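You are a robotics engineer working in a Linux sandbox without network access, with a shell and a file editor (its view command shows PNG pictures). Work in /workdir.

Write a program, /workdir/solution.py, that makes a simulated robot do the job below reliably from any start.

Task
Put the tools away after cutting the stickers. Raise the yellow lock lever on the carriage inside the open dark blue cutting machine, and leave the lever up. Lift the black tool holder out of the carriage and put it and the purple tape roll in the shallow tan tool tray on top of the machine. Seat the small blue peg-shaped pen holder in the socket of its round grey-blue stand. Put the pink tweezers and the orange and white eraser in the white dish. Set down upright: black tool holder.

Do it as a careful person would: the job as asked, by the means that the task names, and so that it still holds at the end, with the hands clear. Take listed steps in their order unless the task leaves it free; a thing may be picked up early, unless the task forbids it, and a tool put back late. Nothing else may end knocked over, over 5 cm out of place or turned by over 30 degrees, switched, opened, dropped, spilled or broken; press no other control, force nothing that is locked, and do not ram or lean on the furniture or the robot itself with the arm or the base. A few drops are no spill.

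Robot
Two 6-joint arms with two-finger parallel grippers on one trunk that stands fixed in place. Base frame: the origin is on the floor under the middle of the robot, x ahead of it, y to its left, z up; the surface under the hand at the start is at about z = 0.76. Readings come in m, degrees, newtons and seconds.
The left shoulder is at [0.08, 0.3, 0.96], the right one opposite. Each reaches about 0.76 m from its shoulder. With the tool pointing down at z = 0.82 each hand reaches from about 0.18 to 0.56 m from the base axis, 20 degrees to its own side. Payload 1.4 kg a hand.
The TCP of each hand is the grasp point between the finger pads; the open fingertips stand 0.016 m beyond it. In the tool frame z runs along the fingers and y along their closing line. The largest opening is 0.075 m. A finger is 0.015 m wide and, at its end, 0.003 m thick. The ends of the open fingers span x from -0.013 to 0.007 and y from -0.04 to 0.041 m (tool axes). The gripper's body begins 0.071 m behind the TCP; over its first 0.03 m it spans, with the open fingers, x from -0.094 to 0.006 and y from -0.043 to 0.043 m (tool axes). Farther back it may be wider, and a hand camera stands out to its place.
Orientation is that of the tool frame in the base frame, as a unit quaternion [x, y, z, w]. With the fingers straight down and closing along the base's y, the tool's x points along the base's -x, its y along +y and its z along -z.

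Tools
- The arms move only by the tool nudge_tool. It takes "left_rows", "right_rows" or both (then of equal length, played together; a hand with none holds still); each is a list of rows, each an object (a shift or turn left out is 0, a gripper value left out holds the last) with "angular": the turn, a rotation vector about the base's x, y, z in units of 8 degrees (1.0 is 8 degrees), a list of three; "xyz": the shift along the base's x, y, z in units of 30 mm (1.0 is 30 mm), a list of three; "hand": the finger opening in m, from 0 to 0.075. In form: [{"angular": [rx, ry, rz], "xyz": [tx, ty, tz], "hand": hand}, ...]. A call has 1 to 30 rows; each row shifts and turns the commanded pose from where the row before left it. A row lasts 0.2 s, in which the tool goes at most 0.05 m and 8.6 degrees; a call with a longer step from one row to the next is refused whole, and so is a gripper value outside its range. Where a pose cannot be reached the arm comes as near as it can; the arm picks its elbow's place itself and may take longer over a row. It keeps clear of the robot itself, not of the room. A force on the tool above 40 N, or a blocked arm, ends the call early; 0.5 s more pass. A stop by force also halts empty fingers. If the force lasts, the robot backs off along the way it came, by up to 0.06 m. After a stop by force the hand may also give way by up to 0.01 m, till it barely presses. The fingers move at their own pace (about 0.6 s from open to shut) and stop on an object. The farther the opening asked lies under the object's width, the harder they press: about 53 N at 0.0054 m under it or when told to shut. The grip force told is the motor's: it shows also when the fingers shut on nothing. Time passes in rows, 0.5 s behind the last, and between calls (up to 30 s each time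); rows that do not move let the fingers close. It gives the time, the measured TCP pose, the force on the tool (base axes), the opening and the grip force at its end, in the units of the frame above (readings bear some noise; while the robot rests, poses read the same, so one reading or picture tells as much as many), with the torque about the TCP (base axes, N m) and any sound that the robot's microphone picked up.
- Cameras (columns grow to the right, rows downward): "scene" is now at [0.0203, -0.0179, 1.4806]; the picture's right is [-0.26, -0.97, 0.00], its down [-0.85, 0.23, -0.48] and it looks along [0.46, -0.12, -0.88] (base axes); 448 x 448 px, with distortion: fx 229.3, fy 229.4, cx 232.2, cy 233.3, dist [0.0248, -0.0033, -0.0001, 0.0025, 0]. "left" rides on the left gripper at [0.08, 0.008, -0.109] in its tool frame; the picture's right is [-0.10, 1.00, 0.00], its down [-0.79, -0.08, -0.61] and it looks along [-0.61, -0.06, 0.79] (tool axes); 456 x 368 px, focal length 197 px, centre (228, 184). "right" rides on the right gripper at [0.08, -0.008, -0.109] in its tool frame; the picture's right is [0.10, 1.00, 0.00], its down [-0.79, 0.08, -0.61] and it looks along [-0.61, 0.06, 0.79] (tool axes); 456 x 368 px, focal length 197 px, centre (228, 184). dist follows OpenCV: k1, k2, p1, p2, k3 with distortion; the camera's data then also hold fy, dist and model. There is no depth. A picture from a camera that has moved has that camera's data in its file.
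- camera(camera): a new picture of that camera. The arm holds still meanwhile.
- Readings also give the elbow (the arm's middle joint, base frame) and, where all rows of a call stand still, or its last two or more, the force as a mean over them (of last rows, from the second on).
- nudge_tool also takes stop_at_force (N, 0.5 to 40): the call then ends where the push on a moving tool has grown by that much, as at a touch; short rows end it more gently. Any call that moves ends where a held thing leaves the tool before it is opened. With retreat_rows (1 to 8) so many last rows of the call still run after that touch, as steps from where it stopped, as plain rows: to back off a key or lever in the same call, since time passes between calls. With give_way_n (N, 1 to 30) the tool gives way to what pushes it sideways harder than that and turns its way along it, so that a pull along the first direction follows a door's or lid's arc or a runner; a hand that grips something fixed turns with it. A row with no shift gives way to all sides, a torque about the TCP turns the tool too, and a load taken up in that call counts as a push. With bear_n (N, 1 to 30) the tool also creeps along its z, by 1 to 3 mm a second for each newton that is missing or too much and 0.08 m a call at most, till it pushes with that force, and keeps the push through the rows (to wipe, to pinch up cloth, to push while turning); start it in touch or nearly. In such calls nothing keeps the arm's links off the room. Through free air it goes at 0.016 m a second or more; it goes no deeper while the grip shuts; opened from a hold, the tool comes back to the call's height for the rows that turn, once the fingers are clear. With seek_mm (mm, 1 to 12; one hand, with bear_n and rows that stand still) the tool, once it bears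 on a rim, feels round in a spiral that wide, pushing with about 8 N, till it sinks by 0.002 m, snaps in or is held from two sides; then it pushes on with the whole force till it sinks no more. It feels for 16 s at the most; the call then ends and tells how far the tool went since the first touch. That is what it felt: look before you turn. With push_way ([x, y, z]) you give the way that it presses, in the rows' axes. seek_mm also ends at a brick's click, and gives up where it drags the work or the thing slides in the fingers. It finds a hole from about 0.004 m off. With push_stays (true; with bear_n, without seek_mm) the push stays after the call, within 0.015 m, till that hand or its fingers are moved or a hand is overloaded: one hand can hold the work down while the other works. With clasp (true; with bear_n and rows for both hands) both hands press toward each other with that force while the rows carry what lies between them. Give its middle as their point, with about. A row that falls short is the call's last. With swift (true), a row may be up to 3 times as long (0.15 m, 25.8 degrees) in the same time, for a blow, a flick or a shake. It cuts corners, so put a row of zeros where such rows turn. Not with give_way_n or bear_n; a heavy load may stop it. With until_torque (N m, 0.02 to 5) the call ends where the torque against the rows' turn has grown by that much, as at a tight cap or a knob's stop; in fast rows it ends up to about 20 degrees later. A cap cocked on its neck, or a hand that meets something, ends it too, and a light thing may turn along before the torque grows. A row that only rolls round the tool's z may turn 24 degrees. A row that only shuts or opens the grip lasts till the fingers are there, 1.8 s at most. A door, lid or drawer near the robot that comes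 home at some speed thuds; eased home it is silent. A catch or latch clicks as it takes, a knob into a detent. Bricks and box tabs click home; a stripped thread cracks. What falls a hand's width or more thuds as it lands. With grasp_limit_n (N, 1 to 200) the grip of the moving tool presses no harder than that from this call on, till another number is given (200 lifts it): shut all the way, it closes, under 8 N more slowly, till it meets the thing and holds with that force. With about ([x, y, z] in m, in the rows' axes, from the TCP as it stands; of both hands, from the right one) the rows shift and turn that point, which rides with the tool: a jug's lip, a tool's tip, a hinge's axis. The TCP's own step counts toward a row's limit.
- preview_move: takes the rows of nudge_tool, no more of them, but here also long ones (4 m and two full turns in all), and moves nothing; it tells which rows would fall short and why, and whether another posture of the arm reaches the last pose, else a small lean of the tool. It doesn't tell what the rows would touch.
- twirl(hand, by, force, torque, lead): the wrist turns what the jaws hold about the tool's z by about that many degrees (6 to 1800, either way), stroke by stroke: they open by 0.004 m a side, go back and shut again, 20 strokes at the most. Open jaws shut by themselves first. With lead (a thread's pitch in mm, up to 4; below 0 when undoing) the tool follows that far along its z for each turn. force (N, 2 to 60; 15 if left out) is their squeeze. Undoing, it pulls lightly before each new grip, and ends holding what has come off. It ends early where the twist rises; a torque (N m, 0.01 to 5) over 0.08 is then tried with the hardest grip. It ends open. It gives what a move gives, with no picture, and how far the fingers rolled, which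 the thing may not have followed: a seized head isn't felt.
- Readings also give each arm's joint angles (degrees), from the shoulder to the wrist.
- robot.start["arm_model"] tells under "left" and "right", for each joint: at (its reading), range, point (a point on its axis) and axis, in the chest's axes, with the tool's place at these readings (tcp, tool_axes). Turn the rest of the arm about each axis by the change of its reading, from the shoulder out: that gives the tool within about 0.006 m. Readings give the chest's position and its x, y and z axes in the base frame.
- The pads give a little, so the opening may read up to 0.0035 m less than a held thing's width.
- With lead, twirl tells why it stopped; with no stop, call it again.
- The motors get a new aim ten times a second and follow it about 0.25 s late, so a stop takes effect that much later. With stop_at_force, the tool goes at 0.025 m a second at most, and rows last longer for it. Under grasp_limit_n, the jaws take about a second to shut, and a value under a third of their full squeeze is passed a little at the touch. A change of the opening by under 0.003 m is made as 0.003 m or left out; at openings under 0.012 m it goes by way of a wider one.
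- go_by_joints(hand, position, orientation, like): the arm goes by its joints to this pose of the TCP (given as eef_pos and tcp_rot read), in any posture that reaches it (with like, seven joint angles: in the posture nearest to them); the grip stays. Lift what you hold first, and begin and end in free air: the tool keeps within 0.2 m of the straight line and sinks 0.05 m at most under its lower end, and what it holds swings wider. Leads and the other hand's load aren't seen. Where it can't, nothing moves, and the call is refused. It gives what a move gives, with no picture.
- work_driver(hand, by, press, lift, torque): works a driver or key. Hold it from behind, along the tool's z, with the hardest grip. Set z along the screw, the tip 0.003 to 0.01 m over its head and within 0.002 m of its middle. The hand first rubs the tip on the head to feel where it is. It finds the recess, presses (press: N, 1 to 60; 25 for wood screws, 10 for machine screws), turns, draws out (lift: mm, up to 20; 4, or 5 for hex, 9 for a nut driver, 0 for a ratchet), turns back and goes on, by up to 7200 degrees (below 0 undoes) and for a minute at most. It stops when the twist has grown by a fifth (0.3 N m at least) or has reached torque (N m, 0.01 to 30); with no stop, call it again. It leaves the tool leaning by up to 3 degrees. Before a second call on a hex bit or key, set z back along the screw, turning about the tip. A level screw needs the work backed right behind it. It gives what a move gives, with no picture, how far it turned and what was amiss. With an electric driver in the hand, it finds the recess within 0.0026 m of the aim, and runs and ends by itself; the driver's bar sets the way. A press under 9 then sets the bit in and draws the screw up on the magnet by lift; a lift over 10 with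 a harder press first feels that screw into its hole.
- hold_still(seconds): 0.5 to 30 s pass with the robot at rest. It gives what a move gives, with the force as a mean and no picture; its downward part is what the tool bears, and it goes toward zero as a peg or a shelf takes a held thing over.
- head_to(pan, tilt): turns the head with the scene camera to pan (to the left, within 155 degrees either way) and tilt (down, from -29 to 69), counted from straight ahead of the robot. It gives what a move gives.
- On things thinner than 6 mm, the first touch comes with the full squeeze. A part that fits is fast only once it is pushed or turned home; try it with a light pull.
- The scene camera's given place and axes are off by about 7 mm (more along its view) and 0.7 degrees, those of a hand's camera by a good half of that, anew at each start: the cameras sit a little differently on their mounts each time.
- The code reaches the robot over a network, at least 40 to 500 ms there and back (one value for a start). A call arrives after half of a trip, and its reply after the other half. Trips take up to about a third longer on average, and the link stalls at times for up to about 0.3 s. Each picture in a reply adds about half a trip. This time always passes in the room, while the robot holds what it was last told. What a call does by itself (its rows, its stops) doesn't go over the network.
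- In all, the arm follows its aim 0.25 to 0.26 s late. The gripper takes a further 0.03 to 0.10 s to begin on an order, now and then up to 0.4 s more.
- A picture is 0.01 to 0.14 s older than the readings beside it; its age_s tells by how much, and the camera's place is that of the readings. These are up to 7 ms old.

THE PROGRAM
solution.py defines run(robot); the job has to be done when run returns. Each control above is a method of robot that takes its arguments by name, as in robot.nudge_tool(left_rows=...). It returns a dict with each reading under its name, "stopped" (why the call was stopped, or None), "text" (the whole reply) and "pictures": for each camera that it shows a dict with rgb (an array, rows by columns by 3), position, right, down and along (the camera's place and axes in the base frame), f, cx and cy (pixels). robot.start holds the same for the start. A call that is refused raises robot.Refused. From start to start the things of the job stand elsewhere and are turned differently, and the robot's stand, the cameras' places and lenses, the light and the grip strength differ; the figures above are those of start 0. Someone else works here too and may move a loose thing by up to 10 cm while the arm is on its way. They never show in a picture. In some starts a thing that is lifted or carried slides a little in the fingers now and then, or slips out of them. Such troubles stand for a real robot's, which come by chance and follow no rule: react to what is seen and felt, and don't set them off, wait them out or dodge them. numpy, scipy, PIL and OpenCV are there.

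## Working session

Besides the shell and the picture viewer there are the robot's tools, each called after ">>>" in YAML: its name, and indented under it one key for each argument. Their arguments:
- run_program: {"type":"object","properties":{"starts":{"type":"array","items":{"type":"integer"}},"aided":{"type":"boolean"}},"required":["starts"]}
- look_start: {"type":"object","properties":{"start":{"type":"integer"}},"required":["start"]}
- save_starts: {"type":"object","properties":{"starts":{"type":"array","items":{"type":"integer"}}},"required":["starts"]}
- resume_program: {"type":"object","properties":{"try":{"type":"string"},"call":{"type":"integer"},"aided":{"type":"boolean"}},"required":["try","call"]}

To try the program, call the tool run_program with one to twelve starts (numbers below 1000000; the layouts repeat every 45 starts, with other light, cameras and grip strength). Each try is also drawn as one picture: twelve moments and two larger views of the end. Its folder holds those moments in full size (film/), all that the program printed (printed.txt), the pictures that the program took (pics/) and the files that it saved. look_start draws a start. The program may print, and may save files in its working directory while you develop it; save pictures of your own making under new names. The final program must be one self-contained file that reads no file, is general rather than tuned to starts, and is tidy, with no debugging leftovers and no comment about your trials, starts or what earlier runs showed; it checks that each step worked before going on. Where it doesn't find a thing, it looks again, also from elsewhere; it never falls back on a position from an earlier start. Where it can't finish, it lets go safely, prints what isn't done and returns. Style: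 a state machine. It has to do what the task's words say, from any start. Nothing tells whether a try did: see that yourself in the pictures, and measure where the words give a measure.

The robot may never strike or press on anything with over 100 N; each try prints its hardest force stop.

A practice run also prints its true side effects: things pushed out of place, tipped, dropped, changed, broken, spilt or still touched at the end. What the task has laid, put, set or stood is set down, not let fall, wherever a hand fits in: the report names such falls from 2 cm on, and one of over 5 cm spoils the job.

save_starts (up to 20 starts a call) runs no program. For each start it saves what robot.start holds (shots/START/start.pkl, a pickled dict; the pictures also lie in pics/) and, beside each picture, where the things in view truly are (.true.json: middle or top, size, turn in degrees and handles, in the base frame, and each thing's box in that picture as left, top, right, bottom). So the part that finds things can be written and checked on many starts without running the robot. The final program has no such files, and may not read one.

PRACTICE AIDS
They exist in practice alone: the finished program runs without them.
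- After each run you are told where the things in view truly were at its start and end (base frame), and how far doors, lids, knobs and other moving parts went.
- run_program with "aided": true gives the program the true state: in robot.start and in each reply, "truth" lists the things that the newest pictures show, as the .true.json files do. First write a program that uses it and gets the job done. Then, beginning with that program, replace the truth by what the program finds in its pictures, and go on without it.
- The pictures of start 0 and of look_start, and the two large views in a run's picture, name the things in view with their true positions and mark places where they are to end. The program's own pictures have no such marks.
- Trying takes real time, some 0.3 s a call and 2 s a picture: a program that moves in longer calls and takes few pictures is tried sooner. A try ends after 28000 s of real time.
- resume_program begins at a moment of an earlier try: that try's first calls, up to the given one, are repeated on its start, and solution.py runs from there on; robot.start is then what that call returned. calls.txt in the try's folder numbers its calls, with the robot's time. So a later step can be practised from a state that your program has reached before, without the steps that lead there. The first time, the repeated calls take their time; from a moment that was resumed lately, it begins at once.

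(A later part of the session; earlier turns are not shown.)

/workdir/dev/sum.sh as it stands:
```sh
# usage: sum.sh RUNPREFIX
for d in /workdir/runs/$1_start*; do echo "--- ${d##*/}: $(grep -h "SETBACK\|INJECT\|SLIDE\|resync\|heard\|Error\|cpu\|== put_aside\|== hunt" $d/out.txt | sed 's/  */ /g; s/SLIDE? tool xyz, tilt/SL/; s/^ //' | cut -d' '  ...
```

>>> run_program:
  starts: [46,47,48,49,50,51,52,53,54,55]
  aided: true

```text
start 46: the program ran to its end; ended at 392 s after 196 calls; force stops 0; side effects: none; picture: runs/034_start46/film.png
truly, at the start (base frame, m): washi tape middle [0.502, 0.254, 0.767], turned 180.0 degrees; plotter tool tray top [0.753, 0.1, 0.886], turned -90.0 degrees; holder lock lever middle [0.678, -0.004, 0.84], turned to 0.0 degrees (shut 0.0, open 75.0); contour holder middle [0.679, 0.01, 0.829], turned -90.0 degrees; pen holder middle [0.506, 0.341, 0.785], turned 30.0 degrees; holder stand top [0.44, 0.1, 0.764], turned -90.0 degrees; craft tweezers middle [0.36, -0.187, 0.761], turned -96.0 degrees; sorting dish middle [0.513, -0.33, 0.781], turned 79.0 degrees; eraser middle [0.351, -0.307, 0.766], turned -121.0 degrees; tweezer leg middle [0.361, -0.18, 0.765], turned to -0.0 degrees (shut 0.0, open 3.0); holder stand middle [0.44, 0.1, 0.775], turned -90.0 degrees; plotter front cover middle [0.546, 0.0, 0.783], turned to 119.6 degrees (shut 0.0, open 120.0); start key middle [0.721, -0.14, 0.91], slid to -0.0 (shut 0.0, open 0.002); notebook cover middle [0.712, -0.458, 0.772], turned to -0.0 degrees (shut 0.0, open 180.0); feed key middle [0.721, -0.098, 0.91], slid to -0.0 (shut 0.0, open 0.002); data lead connector middle [0.657, 0.564, 0.764], turned 117.0 degrees
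truly, at the end (base frame, m): washi tape middle [0.752, 0.07, 0.893], turned -121.0 degrees; plotter tool tray top [0.753, 0.1, 0.886], turned -90.0 degrees; holder lock lever middle [0.688, -0.018, 0.84], turned to 75.0 degrees (shut 0.0, open 75.0); contour holder middle [0.752, 0.17, 0.911], turned -98.0 degrees; pen holder middle [0.443, 0.098, 0.789], turned 40.0 degrees; holder stand top [0.442, 0.099, 0.764], turned -90.0 degrees; craft tweezers middle [0.484, -0.324, 0.794], turned -157.0 degrees; sorting dish middle [0.513, -0.33, 0.781], turned 79.0 degrees; eraser middle [0.518, -0.341, 0.777], turned -155.0 degrees
truly, parts that move: holder lock lever turns from 0 (shut) to 75 (open) degrees: 0 at the start, 0 to 75 on the way, 75 at the end; tweezer leg turns from 0 (shut) to 3 (open) degrees: -0 at the start, -0 to -0 on the way, -0 at the end; plotter front cover turns from 0 (shut) to 120 (open) degrees: 119.6 at the start, 119.6 to 119.6 on the way, 119.6 at the end; start key slides from 0 (shut) to 2 (open) mm: -0 at the start, -0 to -0 on the way, -0 at the end; notebook cover turns from 0 (shut) to 180 (open) degrees: -0 at the start, -0 to -0 on the way, -0 at the end; feed key slides from 0 (shut) to 2 (open) mm: -0 at the start, -0 to -0 on the way, -0 at the end; plotter control panel turns from 12 (shut) to 62 (open) degrees: 12 at the start, 12 to 12 on the way, 12 at the end; plotter carriage slides from -52 (shut) to 252 (open) mm: 90 at the start, 90 to 90.3 on the way, 90.3 at the end

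start 47: the program ran to its end; ended at 520 s after 232 calls; force stops 0; side effects: none; picture: runs/034_start47/film.png
truly, at the start (base frame, m): washi tape middle [0.334, 0.262, 0.767], turned -43.0 degrees; plotter tool tray top [0.674, 0.179, 0.886], turned -45.0 degrees; holder lock lever middle [0.695, 0.052, 0.84], turned to 0.0 degrees (shut 0.0, open 75.0); contour holder middle [0.685, 0.063, 0.829], turned -45.0 degrees; pen holder middle [0.382, 0.112, 0.772], turned 51.0 degrees; holder stand top [0.453, -0.042, 0.764], turned -45.0 degrees; craft tweezers middle [0.605, -0.303, 0.761], turned -30.0 degrees; sorting dish middle [0.82, -0.322, 0.781], turned -129.0 degrees; eraser middle [0.72, -0.436, 0.766], turned 61.0 degrees; data lead middle [0.401, 0.427, 0.763]; paper offcut middle [0.427, 0.428, 0.761], its own corners [[0.41, 0.451, 0.76], [0.414, 0.401, 0.76], [0.444, 0.404, 0.76], [0.439, 0.454, 0.76]], 100% lying open; data lead connector middle [0.278, 0.439, 0.764], turned 162.0 degrees; steel ruler middle [0.468, 0.472, 0.766], turned -129.0 degrees; gift tag middle [0.464, 0.476, 0.761], its own corners [[0.431, 0.492, 0.76], [0.461, 0.44, 0.76], [0.496, 0.46, 0.76], [0.466, 0.512, 0.76]], 100% lying open; data lead connector middle [0.337, 0.491, 0.764], turned 179.0 degrees; tweezer leg middle [0.598, -0.299, 0.765], turned to -0.0 degrees (shut 0.0, open 3.0)
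truly, at the end (base frame, m): washi tape middle [0.696, 0.156, 0.893], turned 17.0 degrees; plotter tool tray top [0.674, 0.179, 0.886], turned -45.0 degrees; holder lock lever middle [0.71, 0.051, 0.84], turned to 74.7 degrees (shut 0.0, open 75.0); contour holder middle [0.626, 0.226, 0.911], turned -83.0 degrees; pen holder middle [0.452, -0.044, 0.789], turned -168.0 degrees; holder stand top [0.452, -0.044, 0.764], turned -44.0 degrees; sorting dish middle [0.821, -0.322, 0.781], turned -129.0 degrees; eraser middle [0.817, -0.333, 0.781], turned -3.0 degrees; blank card middle [0.141, 0.587, 0.761], its own corners [[0.034, 0.565, 0.76], [0.127, 0.479, 0.76], [0.249, 0.609, 0.76], [0.156, 0.695, 0.76]], 100% lying open; data lead connector middle [0.278, 0.439, 0.764], turned 162.0 degrees; data lead connector middle [0.337, 0.491, 0.764], turned 179.0 degrees; chipboard plaque middle [0.279, 0.711, 0.761], turned -42.0 degrees; data lead middle [0.401, 0.427, 0.763]; gift tag middle [0.464, 0.476, 0.761], its own corners [[0.431, 0.492, 0.76], [0.461, 0.44, 0.76], [0.496, 0.46, 0.76], [0.466, 0.512, 0.76]], 100% lying open; steel ruler middle [0.468, 0.472, 0.766], turned -129.0 degrees; rubber stamp middle [0.453, 0.75, 0.799], turned 35.0 degrees
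truly, parts that move: holder lock lever turns from 0 (shut) to 75 (open) degrees: 0 at the start, 0 to 74.7 on the way, 74.7 at the end; tweezer leg turns from 0 (shut) to 3 (open) degrees: -0 at the start, -0 to 0.1 on the way, -0 at the end; plotter front cover turns from 0 (shut) to 120 (open) degrees: 119.6 at the start, 119.6 to 119.6 on the way, 119.6 at the end; plotter carriage slides from -52 (shut) to 252 (open) mm: 90 at the start, 88.1 to 90.7 on the way, 88.1 at the end; plotter control panel turns from 12 (shut) to 62 (open) degrees: 12 at the start, 12 to 12 on the way, 12 at the end; feed key slides from 0 (shut) to 2 (open) mm: -0 at the start, -0 to -0 on the way, -0 at the end; notebook cover turns from 0 (shut) to 180 (open) degrees: -0 at the start, -0 to -0 on the way, -0 at the end
Setback: the right arm was stopped: stopped in row 3 (right hand): the held thing left the tool; the commanded pose is now the measured one

start 48: the program ran to its end; ended at 481 s after 236 calls; force stops 0; side effects: none; picture: runs/034_start48/film.png
truly, at the start (base frame, m): washi tape middle [0.427, 0.295, 0.767], turned 25.0 degrees; plotter tool tray top [0.753, 0.1, 0.886], turned -90.0 degrees; holder lock lever middle [0.678, -0.004, 0.84], turned to 0.0 degrees (shut 0.0, open 75.0); contour holder middle [0.679, 0.01, 0.829], turned -90.0 degrees; pen holder middle [0.349, 0.241, 0.785], turned 82.0 degrees; holder stand top [0.44, 0.1, 0.764], turned -90.0 degrees; craft tweezers middle [0.383, -0.23, 0.761], turned 97.0 degrees; sorting dish middle [0.504, -0.373, 0.781], turned -180.0 degrees; eraser middle [0.356, -0.423, 0.766], turned -34.0 degrees; tweezer leg middle [0.384, -0.238, 0.765], turned to -0.0 degrees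 (shut 0.0, open 3.0); holder stand middle [0.44, 0.1, 0.775], turned -90.0 degrees; plotter front cover middle [0.546, 0.0, 0.783], turned to 119.6 degrees (shut 0.0, open 120.0); notebook cover middle [0.712, -0.458, 0.772], turned to -0.0 degrees (shut 0.0, open 180.0); feed key middle [0.721, -0.098, 0.91], slid to -0.0 (shut 0.0, open 0.002); data lead connector middle [0.657, 0.564, 0.764], turned 117.0 degrees; plotter control panel middle [0.753, -0.126, 0.911], turned to 12.0 degrees (shut 12.0, open 62.0)
truly, at the end (base frame, m): washi tape middle [0.752, 0.069, 0.893], turned 51.0 degrees; plotter tool tray top [0.753, 0.1, 0.886], turned -90.0 degrees; holder lock lever middle [0.688, -0.018, 0.84], turned to 75.0 degrees (shut 0.0, open 75.0); contour holder middle [0.753, 0.169, 0.911], turned -87.0 degrees; pen holder middle [0.439, 0.099, 0.789], turned -127.0 degrees; holder stand top [0.44, 0.099, 0.764], turned -90.0 degrees; craft tweezers middle [0.495, -0.401, 0.795], turned 31.0 degrees; sorting dish middle [0.504, -0.373, 0.781], turned -180.0 degrees; eraser middle [0.498, -0.362, 0.777], turned 29.0 degrees; tweezer leg middle [0.487, -0.401, 0.797], turned to -0.0 degrees (shut 0.0, open 3.0)
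truly, parts that move: holder lock lever turns from 0 (shut) to 75 (open) degrees: 0 at the start, 0 to 75 on the way, 75 at the end; tweezer leg turns from 0 (shut) to 3 (open) degrees: -0 at the start, -0 to 1.8 on the way, -0 at the end; plotter front cover turns from 0 (shut) to 120 (open) degrees: 119.6 at the start, 119.6 to 119.6 on the way, 119.6 at the end; notebook cover turns from 0 (shut) to 180 (open) degrees: -0 at the start, -0 to -0 on the way, -0 at the end; feed key slides from 0 (shut) to 2 (open) mm: -0 at the start, -0 to -0 on the way, -0 at the end; plotter control panel turns from 12 (shut) to 62 (open) degrees: 12 at the start, 12 to 12 on the way, 12 at the end; plotter carriage slides from -52 (shut) to 252 (open) mm: 90 at the start, 90 to 90.6 on the way, 90.6 at the end; home key slides from 0 (shut) to 2 (open) mm: -0 at the start, -0 to -0 on the way, -0 at the end

start 49: the program ran to its end; ended at 379 s after 194 calls; force stops 0; side effects: none; picture: runs/034_start49/film.png
truly, at the start (base frame, m): washi tape middle [0.422, 0.251, 0.767], turned -163.0 degrees; plotter tool tray top [0.703, 0.05, 0.886], turned -90.0 degrees; holder lock lever middle [0.628, -0.054, 0.84], turned to 0.0 degrees (shut 0.0, open 75.0); contour holder middle [0.629, -0.04, 0.829], turned -90.0 degrees; pen holder middle [0.292, 0.211, 0.785], turned -35.0 degrees; holder stand top [0.39, 0.05, 0.764], turned -90.0 degrees; craft tweezers middle [0.417, -0.292, 0.761], turned -9.0 degrees; sorting dish middle [0.455, -0.408, 0.781], turned 176.0 degrees; eraser middle [0.269, -0.457, 0.766], turned 80.0 degrees; tweezer leg middle [0.409, -0.291, 0.765], turned to -0.0 degrees (shut 0.0, open 3.0); holder stand middle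 [0.39, 0.05, 0.775], turned -90.0 degrees; plotter front cover middle [0.496, -0.05, 0.783], turned to 119.6 degrees (shut 0.0, open 120.0); feed key middle [0.671, -0.148, 0.91], slid to -0.0 (shut 0.0, open 0.002); data lead connector middle [0.607, 0.514, 0.764], turned 117.0 degrees; plotter control panel middle [0.703, -0.176, 0.911], turned to 12.0 degrees (shut 12.0, open 62.0); data lead middle [0.685, 0.419, 0.763]
truly, at the end (base frame, m): washi tape middle [0.7, 0.025, 0.893], turned -162.0 degrees; plotter tool tray top [0.703, 0.05, 0.886], turned -90.0 degrees; holder lock lever middle [0.638, -0.07, 0.84], turned to 75.0 degrees (shut 0.0, open 75.0); contour holder middle [0.698, 0.12, 0.911], turned -101.0 degrees; pen holder middle [0.39, 0.05, 0.789], turned -6.0 degrees; holder stand top [0.39, 0.05, 0.764], turned -89.0 degrees; craft tweezers middle [0.449, -0.433, 0.795], turned 38.0 degrees; sorting dish middle [0.455, -0.408, 0.781], turned 176.0 degrees; eraser middle [0.45, -0.397, 0.777], turned -149.0 degrees; tweezer leg middle [0.441, -0.435, 0.797], turned to -0.0 degrees (shut 0.0, open 3.0)
truly, parts that move: holder lock lever turns from 0 (shut) to 75 (open) degrees: 0 at the start, 0 to 75 on the way, 75 at the end; tweezer leg turns from 0 (shut) to 3 (open) degrees: -0 at the start, -0 to 0.2 on the way, -0 at the end; plotter front cover turns from 0 (shut) to 120 (open) degrees: 119.6 at the start, 119.6 to 119.6 on the way, 119.6 at the end; feed key slides from 0 (shut) to 2 (open) mm: -0 at the start, -0 to -0 on the way, -0 at the end; plotter control panel turns from 12 (shut) to 62 (open) degrees: 12 at the start, 12 to 12 on the way, 12 at the end; notebook cover turns from 0 (shut) to 180 (open) degrees: -0 at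 the start, -0 to -0 on the way, -0 at the end; plotter carriage slides from -52 (shut) to 252 (open) mm: 90 at the start, 90 to 92 on the way, 92 at the end; power key slides from 0 (shut) to 2 (open) mm: -0 at the start, -0 to -0 on the way, -0 at the end

start 50: the program ran to its end; ended at 435 s after 214 calls; force stops 0; side effects: none; picture: runs/034_start50/film.png
truly, at the start (base frame, m): washi tape middle [0.5, 0.358, 0.767], turned 178.0 degrees; plotter tool tray top [0.753, 0.1, 0.886], turned -90.0 degrees; holder lock lever middle [0.678, -0.004, 0.84], turned to 0.0 degrees (shut 0.0, open 75.0); contour holder middle [0.679, 0.01, 0.829], turned -90.0 degrees; pen holder middle [0.353, 0.309, 0.785], turned 113.0 degrees; holder stand top [0.44, 0.1, 0.764], turned -90.0 degrees; craft tweezers middle [0.406, -0.066, 0.761], turned -68.0 degrees; sorting dish middle [0.476, -0.317, 0.781], turned 38.0 degrees; eraser middle [0.34, -0.26, 0.766], turned 38.0 degrees; holder stand middle [0.44, 0.1, 0.775], turned -90.0 degrees; tweezer leg middle [0.403, -0.059, 0.765], turned to -0.0 degrees (shut 0.0, open 3.0); plotter front cover middle [0.546, 0.0, 0.783], turned to 119.6 degrees (shut 0.0, open 120.0); start key middle [0.721, -0.14, 0.91], slid to -0.0 (shut 0.0, open 0.002); notebook cover middle [0.712, -0.458, 0.772], turned to -0.0 degrees (shut 0.0, open 180.0); flowered notebook middle [0.712, -0.458, 0.765], turned -104.0 degrees; feed key middle [0.721, -0.098, 0.91], slid to -0.0 (shut 0.0, open 0.002)
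truly, at the end (base frame, m): washi tape middle [0.751, 0.07, 0.893], turned 179.0 degrees; plotter tool tray top [0.753, 0.1, 0.886], turned -90.0 degrees; holder lock lever middle [0.688, -0.016, 0.84], turned to 75.0 degrees (shut 0.0, open 75.0); contour holder middle [0.753, 0.169, 0.911], turned -88.0 degrees; pen holder middle [0.435, 0.102, 0.789], turned 6.0 degrees; holder stand top [0.436, 0.102, 0.764], turned -89.0 degrees; craft tweezers middle [0.494, -0.288, 0.794], turned 27.0 degrees; sorting dish middle [0.476, -0.317, 0.781], turned 38.0 degrees; eraser middle [0.481, -0.326, 0.777], turned 23.0 degrees
truly, parts that move: holder lock lever turns from 0 (shut) to 75 (open) degrees: 0 at the start, 0 to 75 on the way, 75 at the end; tweezer leg turns from 0 (shut) to 3 (open) degrees: -0 at the start, -0 to 0.1 on the way, -0 at the end; plotter front cover turns from 0 (shut) to 120 (open) degrees: 119.6 at the start, 119.6 to 119.6 on the way, 119.6 at the end; start key slides from 0 (shut) to 2 (open) mm: -0 at the start, -0 to -0 on the way, -0 at the end; notebook cover turns from 0 (shut) to 180 (open) degrees: -0 at the start, -0 to -0 on the way, -0 at the end; feed key slides from 0 (shut) to 2 (open) mm: -0 at the start, -0 to -0 on the way, -0 at the end; plotter control panel turns from 12 (shut) to 62 (open) degrees: 12 at the start, 12 to 12 on the way, 12 at the end; home key slides from 0 (shut) to 2 (open) mm: -0 at the start, -0 to -0 on the way, -0 at the end
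Setback: someone has moved the pen holder

start 51: the program ran to its end; ended at 391 s after 201 calls; force stops 0; side effects: none; picture: runs/034_start51/film.png
truly, at the start (base frame, m): washi tape middle [0.344, 0.533, 0.767], turned -1.0 degrees; plotter tool tray top [0.653, 0.3, 0.886], turned -90.0 degrees; holder lock lever middle [0.578, 0.196, 0.84], turned to 0.0 degrees (shut 0.0, open 75.0); contour holder middle [0.579, 0.21, 0.829], turned -90.0 degrees; pen holder middle [0.454, 0.491, 0.785], turned 7.0 degrees; holder stand top [0.34, 0.3, 0.764], turned -90.0 degrees; sorting dish middle [0.402, -0.196, 0.781], turned 1.0 degrees; eraser middle [0.427, -0.099, 0.766], turned 21.0 degrees; notebook cover middle [0.612, -0.258, 0.772], turned to -0.0 degrees (shut 0.0, open 180.0); flowered notebook middle [0.612, -0.258, 0.765], turned -104.0 degrees; small parcel middle [0.57, -0.52, 0.78], turned -85.0 degrees; holder stand middle [0.34, 0.3, 0.775], turned -90.0 degrees; data lead connector middle [0.557, 0.764, 0.764], turned 117.0 degrees; home key middle [0.621, 0.018, 0.91], slid to -0.0 (shut 0.0, open 0.002); data lead middle [0.635, 0.669, 0.763]; tweezer leg middle [0.335, 0.115, 0.765], turned to -0.0 degrees (shut 0.0, open 3.0)
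truly, at the end (base frame, m): washi tape middle [0.652, 0.266, 0.893], turned 37.0 degrees; plotter tool tray top [0.653, 0.3, 0.886], turned -90.0 degrees; holder lock lever middle [0.588, 0.183, 0.84], turned to 75.0 degrees (shut 0.0, open 75.0); contour holder middle [0.652, 0.37, 0.911], turned -69.0 degrees; pen holder middle [0.343, 0.299, 0.789], turned 17.0 degrees; holder stand top [0.342, 0.299, 0.764], turned -89.0 degrees; craft tweezers middle [0.372, -0.194, 0.794], turned -147.0 degrees; sorting dish middle [0.402, -0.196, 0.781], turned 1.0 degrees; eraser middle [0.412, -0.205, 0.778], turned 39.0 degrees; small parcel middle [0.57, -0.52, 0.78], turned -85.0 degrees
truly, parts that move: holder lock lever turns from 0 (shut) to 75 (open) degrees: 0 at the start, 0 to 75 on the way, 75 at the end; notebook cover turns from 0 (shut) to 180 (open) degrees: -0 at the start, -0 to -0 on the way, -0 at the end; home key slides from 0 (shut) to 2 (open) mm: -0 at the start, -0 to -0 on the way, -0 at the end; tweezer leg turns from 0 (shut) to 3 (open) degrees: -0 at the start, -0 to -0 on the way, -0 at the end; plotter carriage slides from -52 (shut) to 252 (open) mm: 90 at the start, 89.7 to 90.1 on the way, 89.7 at the end; plotter front cover turns from 0 (shut) to 120 (open) degrees: 119.6 at the start, 119.6 to 119.6 on the way, 119.6 at the end; plotter control panel turns from 12 (shut) to 62 (open) degrees: 12 at the start, 12 to 12 on the way, 12 at the end; feed key slides from 0 (shut) to 2 (open) mm: -0 at the start, -0 to -0 on the way, -0 at the end

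start 52: the program ran to its end; ended at 395 s after 204 calls; force stops 0; side effects: none; picture: runs/034_start52/film.png
truly, at the start (base frame, m): washi tape middle [0.464, 0.474, 0.767], turned 81.0 degrees; plotter tool tray top [0.753, 0.15, 0.886], turned -90.0 degrees; holder lock lever middle [0.678, 0.046, 0.84], turned to 0.0 degrees (shut 0.0, open 75.0); contour holder middle [0.679, 0.06, 0.829], turned -90.0 degrees; pen holder middle [0.438, 0.232, 0.785], turned 30.0 degrees; holder stand top [0.44, 0.15, 0.764], turned -90.0 degrees; craft tweezers middle [0.441, -0.046, 0.761], turned -93.0 degrees; sorting dish middle [0.495, -0.294, 0.781], turned 115.0 degrees; eraser middle [0.359, -0.19, 0.766], turned -161.0 degrees; holder stand middle [0.44, 0.15, 0.775], turned -90.0 degrees; tweezer leg middle [0.441, -0.039, 0.765], turned to -0.0 degrees (shut 0.0, open 3.0); plotter front cover middle [0.546, 0.05, 0.783], turned to 119.6 degrees (shut 0.0, open 120.0); notebook cover middle [0.712, -0.408, 0.772], turned to -0.0 degrees (shut 0.0, open 180.0); flowered notebook middle [0.712, -0.408, 0.765], turned -104.0 degrees; home key middle [0.721, -0.132, 0.91], slid to -0.0 (shut 0.0, open 0.002); start key middle [0.721, -0.09, 0.91], slid to -0.0 (shut 0.0, open 0.002)
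truly, at the end (base frame, m): washi tape middle [0.753, 0.12, 0.893], turned 83.0 degrees; plotter tool tray top [0.753, 0.15, 0.886], turned -90.0 degrees; holder lock lever middle [0.688, 0.032, 0.84], turned to 74.9 degrees (shut 0.0, open 75.0); contour holder middle [0.751, 0.22, 0.911], turned -89.0 degrees; pen holder middle [0.442, 0.149, 0.789], turned 39.0 degrees; holder stand top [0.441, 0.149, 0.764], turned -89.0 degrees; craft tweezers middle [0.467, -0.295, 0.793], turned -144.0 degrees; sorting dish middle [0.495, -0.294, 0.781], turned 115.0 degrees; eraser middle [0.502, -0.305, 0.778], turned -145.0 degrees
truly, parts that move: holder lock lever turns from 0 (shut) to 75 (open) degrees: 0 at the start, 0 to 74.9 on the way, 74.9 at the end; tweezer leg turns from 0 (shut) to 3 (open) degrees: -0 at the start, -0 to -0 on the way, -0 at the end; plotter front cover turns from 0 (shut) to 120 (open) degrees: 119.6 at the start, 119.6 to 119.6 on the way, 119.6 at the end; notebook cover turns from 0 (shut) to 180 (open) degrees: -0 at the start, -0 to -0 on the way, -0 at the end; home key slides from 0 (shut) to 2 (open) mm: -0 at the start, -0 to -0 on the way, -0 at the end; start key slides from 0 (shut) to 2 (open) mm: -0 at the start, -0 to -0 on the way, -0 at the end; feed key slides from 0 (shut) to 2 (open) mm: -0 at the start, -0 to -0 on the way, -0 at the end; plotter control panel turns from 12 (shut) to 62 (open) degrees: 12 at the start, 12 to 12 on the way, 12 at the end

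start 53: the program ran to its end; ended at 371 s after 204 calls; force stops 0; side effects: none; picture: runs/034_start53/film.png
truly, at the start (base frame, m): washi tape middle [0.578, 0.43, 0.767], turned 132.0 degrees; plotter tool tray top [0.753, 0.1, 0.886], turned -90.0 degrees; holder lock lever middle [0.678, -0.004, 0.84], turned to 0.0 degrees (shut 0.0, open 75.0); contour holder middle [0.679, 0.01, 0.829], turned -90.0 degrees; pen holder middle [0.482, 0.326, 0.785], turned 101.0 degrees; holder stand top [0.44, 0.1, 0.764], turned -90.0 degrees; craft tweezers middle [0.441, -0.208, 0.761], turned 99.0 degrees; sorting dish middle [0.53, -0.468, 0.781], turned 118.0 degrees; eraser middle [0.464, -0.339, 0.766], turned 162.0 degrees; tweezer leg middle [0.442, -0.216, 0.765], turned to -0.0 degrees (shut 0.0, open 3.0); plotter front cover middle [0.546, 0.0, 0.783], turned to 119.6 degrees (shut 0.0, open 120.0); data lead connector middle [0.657, 0.564, 0.764], turned 117.0 degrees; notebook cover middle [0.712, -0.458, 0.772], turned to -0.0 degrees (shut 0.0, open 180.0); flowered notebook middle [0.712, -0.458, 0.765], turned -104.0 degrees; feed key middle [0.721, -0.098, 0.91], slid to -0.0 (shut 0.0, open 0.002); plotter control panel middle [0.753, -0.126, 0.911], turned to 12.0 degrees (shut 12.0, open 62.0)
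truly, at the end (base frame, m): washi tape middle [0.755, 0.067, 0.893], turned 141.0 degrees; plotter tool tray top [0.753, 0.1, 0.886], turned -90.0 degrees; holder lock lever middle [0.688, -0.02, 0.84], turned to 75.0 degrees (shut 0.0, open 75.0); contour holder middle [0.751, 0.17, 0.911], turned -98.0 degrees; pen holder middle [0.442, 0.098, 0.789], turned 100.0 degrees; holder stand top [0.441, 0.098, 0.764], turned -89.0 degrees; craft tweezers middle [0.5, -0.464, 0.793], turned 22.0 degrees; sorting dish middle [0.53, -0.468, 0.781], turned 118.0 degrees; eraser middle [0.537, -0.478, 0.777], turned -150.0 degrees; tweezer leg middle [0.495, -0.466, 0.799], turned to -0.0 degrees (shut 0.0, open 3.0)
truly, parts that move: holder lock lever turns from 0 (shut) to 75 (open) degrees: 0 at the start, 0 to 75 on the way, 75 at the end; tweezer leg turns from 0 (shut) to 3 (open) degrees: -0 at the start, -0 to 0.2 on the way, -0 at the end; plotter front cover turns from 0 (shut) to 120 (open) degrees: 119.6 at the start, 119.6 to 119.6 on the way, 119.6 at the end; notebook cover turns from 0 (shut) to 180 (open) degrees: -0 at the start, -0 to -0 on the way, -0 at the end; feed key slides from 0 (shut) to 2 (open) mm: -0 at the start, -0 to -0 on the way, -0 at the end; plotter control panel turns from 12 (shut) to 62 (open) degrees: 12 at the start, 12 to 12 on the way, 12 at the end; home key slides from 0 (shut) to 2 (open) mm: -0 at the start, -0 to -0 on the way, -0 at the end; start key slides from 0 (shut) to 2 (open) mm: -0 at the start, -0 to -0 on the way, -0 at the end

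start 54: the program ran to its end; ended at 421 s after 193 calls; force stops 0; side effects: none; picture: runs/034_start54/film.png
truly, at the start (base frame, m): washi tape middle [0.474, 0.424, 0.767], turned -109.0 degrees; plotter tool tray top [0.653, 0.2, 0.886], turned -90.0 degrees; contour holder middle [0.579, 0.11, 0.829], turned -90.0 degrees; pen holder middle [0.282, 0.271, 0.785], turned -106.0 degrees; holder stand top [0.34, 0.2, 0.764], turned -90.0 degrees; sorting dish middle [0.411, -0.354, 0.781], turned -130.0 degrees; eraser middle [0.345, -0.138, 0.766], turned 3.0 degrees; notebook cover middle [0.612, -0.358, 0.772], turned to -0.0 degrees (shut 0.0, open 180.0); flowered notebook middle [0.612, -0.358, 0.765], turned -104.0 degrees; tweezer leg middle [0.241, -0.099, 0.765], turned to -0.0 degrees (shut 0.0, open 3.0); home key middle [0.621, -0.082, 0.91], slid to -0.0 (shut 0.0, open 0.002); data lead connector middle [0.557, 0.664, 0.764], turned 117.0 degrees; start key middle [0.621, -0.04, 0.91], slid to -0.0 (shut 0.0, open 0.002); plotter control panel middle [0.653, -0.026, 0.911], turned to 12.0 degrees (shut 12.0, open 62.0); small parcel middle [0.57, -0.62, 0.78], turned -85.0 degrees; data lead middle [0.635, 0.569, 0.763]
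truly, at the end (base frame, m): washi tape middle [0.653, 0.169, 0.893], turned -99.0 degrees; plotter tool tray top [0.653, 0.2, 0.886], turned -90.0 degrees; holder lock lever middle [0.588, 0.082, 0.84], turned to 75.0 degrees (shut 0.0, open 75.0); contour holder middle [0.652, 0.269, 0.911], turned -87.0 degrees; pen holder middle [0.34, 0.199, 0.789], turned -77.0 degrees; holder stand top [0.34, 0.199, 0.764], turned -90.0 degrees; craft tweezers middle [0.418, -0.385, 0.796], turned 57.0 degrees; sorting dish middle [0.411, -0.354, 0.781], turned -130.0 degrees; eraser middle [0.406, -0.349, 0.776], turned 48.0 degrees; tweezer leg middle [0.411, -0.389, 0.8], turned to -0.0 degrees (shut 0.0, open 3.0); small parcel middle [0.57, -0.62, 0.78], turned -85.0 degrees
truly, parts that move: notebook cover turns from 0 (shut) to 180 (open) degrees: -0 at the start, -0 to -0 on the way, -0 at the end; tweezer leg turns from 0 (shut) to 3 (open) degrees: -0 at the start, -0 to 1.1 on the way, -0 at the end; home key slides from 0 (shut) to 2 (open) mm: -0 at the start, -0 to -0 on the way, -0 at the end; start key slides from 0 (shut) to 2 (open) mm: -0 at the start, -0 to -0 on the way, -0 at the end; plotter control panel turns from 12 (shut) to 62 (open) degrees: 12 at the start, 12 to 12 on the way, 12 at the end; plotter front cover turns from 0 (shut) to 120 (open) degrees: 119.6 at the start, 119.6 to 119.6 on the way, 119.6 at the end; plotter carriage slides from -52 (shut) to 252 (open) mm: 90 at the start, 89.8 to 90.2 on the way, 89.8 at the end; power key slides from 0 (shut) to 2 (open) mm: -0 at the start, -0 to -0 on the way, -0 at the end

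start 55: the program ran to its end; ended at 411 s after 191 calls; force stops 0; side effects: none; picture: runs/034_start55/film.png
truly, at the start (base frame, m): washi tape middle [0.476, 0.432, 0.767], turned -50.0 degrees; plotter tool tray top [0.703, 0.15, 0.886], turned -90.0 degrees; holder lock lever middle [0.628, 0.046, 0.84], turned to 0.0 degrees (shut 0.0, open 75.0); contour holder middle [0.629, 0.06, 0.829], turned -90.0 degrees; pen holder middle [0.279, 0.263, 0.785], turned 174.0 degrees; holder stand top [0.39, 0.15, 0.764], turned -90.0 degrees; craft tweezers middle [0.511, -0.271, 0.761], turned 76.0 degrees; sorting dish middle [0.405, -0.396, 0.781], turned -166.0 degrees; eraser middle [0.387, -0.28, 0.766], turned -9.0 degrees; tweezer leg middle [0.509, -0.278, 0.765], turned to -0.0 degrees (shut 0.0, open 3.0); notebook cover middle [0.662, -0.408, 0.772], turned to -0.0 degrees (shut 0.0, open 180.0); flowered notebook middle [0.662, -0.408, 0.765], turned -104.0 degrees; data lead connector middle [0.607, 0.614, 0.764], turned 117.0 degrees; start key middle [0.671, -0.09, 0.91], slid to -0.0 (shut 0.0, open 0.002); feed key middle [0.671, -0.048, 0.91], slid to -0.0 (shut 0.0, open 0.002); plotter front cover middle [0.496, 0.05, 0.783], turned to 119.6 degrees (shut 0.0, open 120.0)
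truly, at the end (base frame, m): washi tape middle [0.704, 0.119, 0.893], turned -41.0 degrees; plotter tool tray top [0.703, 0.15, 0.886], turned -90.0 degrees; holder lock lever middle [0.638, 0.032, 0.84], turned to 75.0 degrees (shut 0.0, open 75.0); contour holder middle [0.7, 0.219, 0.911], turned -89.0 degrees; pen holder middle [0.392, 0.148, 0.789], turned -156.0 degrees; holder stand top [0.391, 0.149, 0.764], turned -90.0 degrees; craft tweezers middle [0.408, -0.428, 0.794], turned 51.0 degrees; sorting dish middle [0.405, -0.396, 0.781], turned -166.0 degrees; eraser middle [0.4, -0.39, 0.776], turned 38.0 degrees; tweezer leg middle [0.403, -0.432, 0.801], turned to -0.0 degrees (shut 0.0, open 3.0)
truly, parts that move: holder lock lever turns from 0 (shut) to 75 (open) degrees: 0 at the start, 0 to 75 on the way, 75 at the end; tweezer leg turns from 0 (shut) to 3 (open) degrees: -0 at the start, -0 to 0.5 on the way, -0 at the end; notebook cover turns from 0 (shut) to 180 (open) degrees: -0 at the start, -0 to -0 on the way, -0 at the end; start key slides from 0 (shut) to 2 (open) mm: -0 at the start, -0 to -0 on the way, -0 at the end; feed key slides from 0 (shut) to 2 (open) mm: -0 at the start, -0 to -0 on the way, -0 at the end; plotter front cover turns from 0 (shut) to 120 (open) degrees: 119.6 at the start, 119.6 to 119.6 on the way, 119.6 at the end; plotter control panel turns from 12 (shut) to 62 (open) degrees: 12 at the start, 12 to 12 on the way, 12 at the end; home key slides from 0 (shut) to 2 (open) mm: -0 at the start, -0 to -0 on the way, -0 at the end
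```

```bash
cd /workdir; bash dev/sum.sh 034; ls runs/034_start47; grep -i "last\|tweezers" runs/034_start47/out.txt | head -30
```

```text
--- 034_start46: 28 heard : click;196 cpu 26;
--- 034_start47: 25 heard : click;199 SL [ 5. -0.6 -1.2 -8.7] w 21.6;200 SL [17.9 -3.7 18.6 71.1] w 0.0;200 SETBACK the right arm was stopped: stopped in row 3 (right hand): the held thing left ;213 == hunt eraser;232 cpu 50;
--- 034_start48: 28 heard : click;117 SL [ -8.1 -1.1 8.2 -31.1] w 17.3;117 == put_aside pen holder;128 SL [-13.2 -0.3 -0.2 0.9] w 17.0;236 cpu 41;
--- 034_start49: 30 heard : click;194 cpu 30;
--- 034_start50: 30 heard : click;112 SETBACK someone has moved the pen holder;214 cpu 33;
--- 034_start51: 27 heard : click;201 cpu 29;
--- 034_start52: 32 heard : click;191 SL [ 7.2 -1.6 -4.9 -0.5] w 21.4;204 cpu 26;
--- 034_start53: 30 heard : click;204 cpu 25;
--- 034_start54: 27 heard : click;149 SL [-5.3 1.2 2.4 0. ] w 9.2;193 cpu 30;
--- 034_start55: 27 heard : click;151 SL [-0.1 2.3 4.4 -6.1] w 9.0;191 cpu 30;
calls.txt
film
film.png
log.pkl
out.txt
pics
printed.txt
solution.py
 10   25   saw tweezers 0.63 [-317 -188  763] hd -78  
 72  148   saw tweezers 0.66 [-322 -170  763] hd 106  err [-5.8 22.2]
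106  222   saw tweezers 0.64 [-322 -170  763] hd 106  err [-6. 22.]
146  310   saw tweezers 0.65 [-322 -171  763] hd 104  err [-5.8 21. ]
146  310 == approach tweezers
149  326   saw tweezers 0.85* [-314 -192  763] hd -74  err [2.  0.3]
151  338   saw tweezers 0.98* [-319 -192  763] hd -75  err [-2.7 -0.1]
151  338 == grasp tweezers
154  342   saw tweezers 0.90* [-321 -194  764] hd -75  err [-4.8 -1.3]
164  357 == carry tweezers
166  362 == set_down tweezers
178  397 == check tweezers
181  403 == survey tweezers
184  411 == choose tweezers
232  520 last contour holder [ 73. 167. 911.] 0
232  520 last washi tape [ 73.  68. 893.] 0
232  520 last pen holder [-241.   99.  789.] 0
232  520 last craft tweezers [-192. -337.  791.] 22
232  520 last eraser [-187. -363.  781.] 82
232  520 last holder stand [-241.   99.  775.] 0
232  520 last sorting dish [-177. -359.  781.] 0
```

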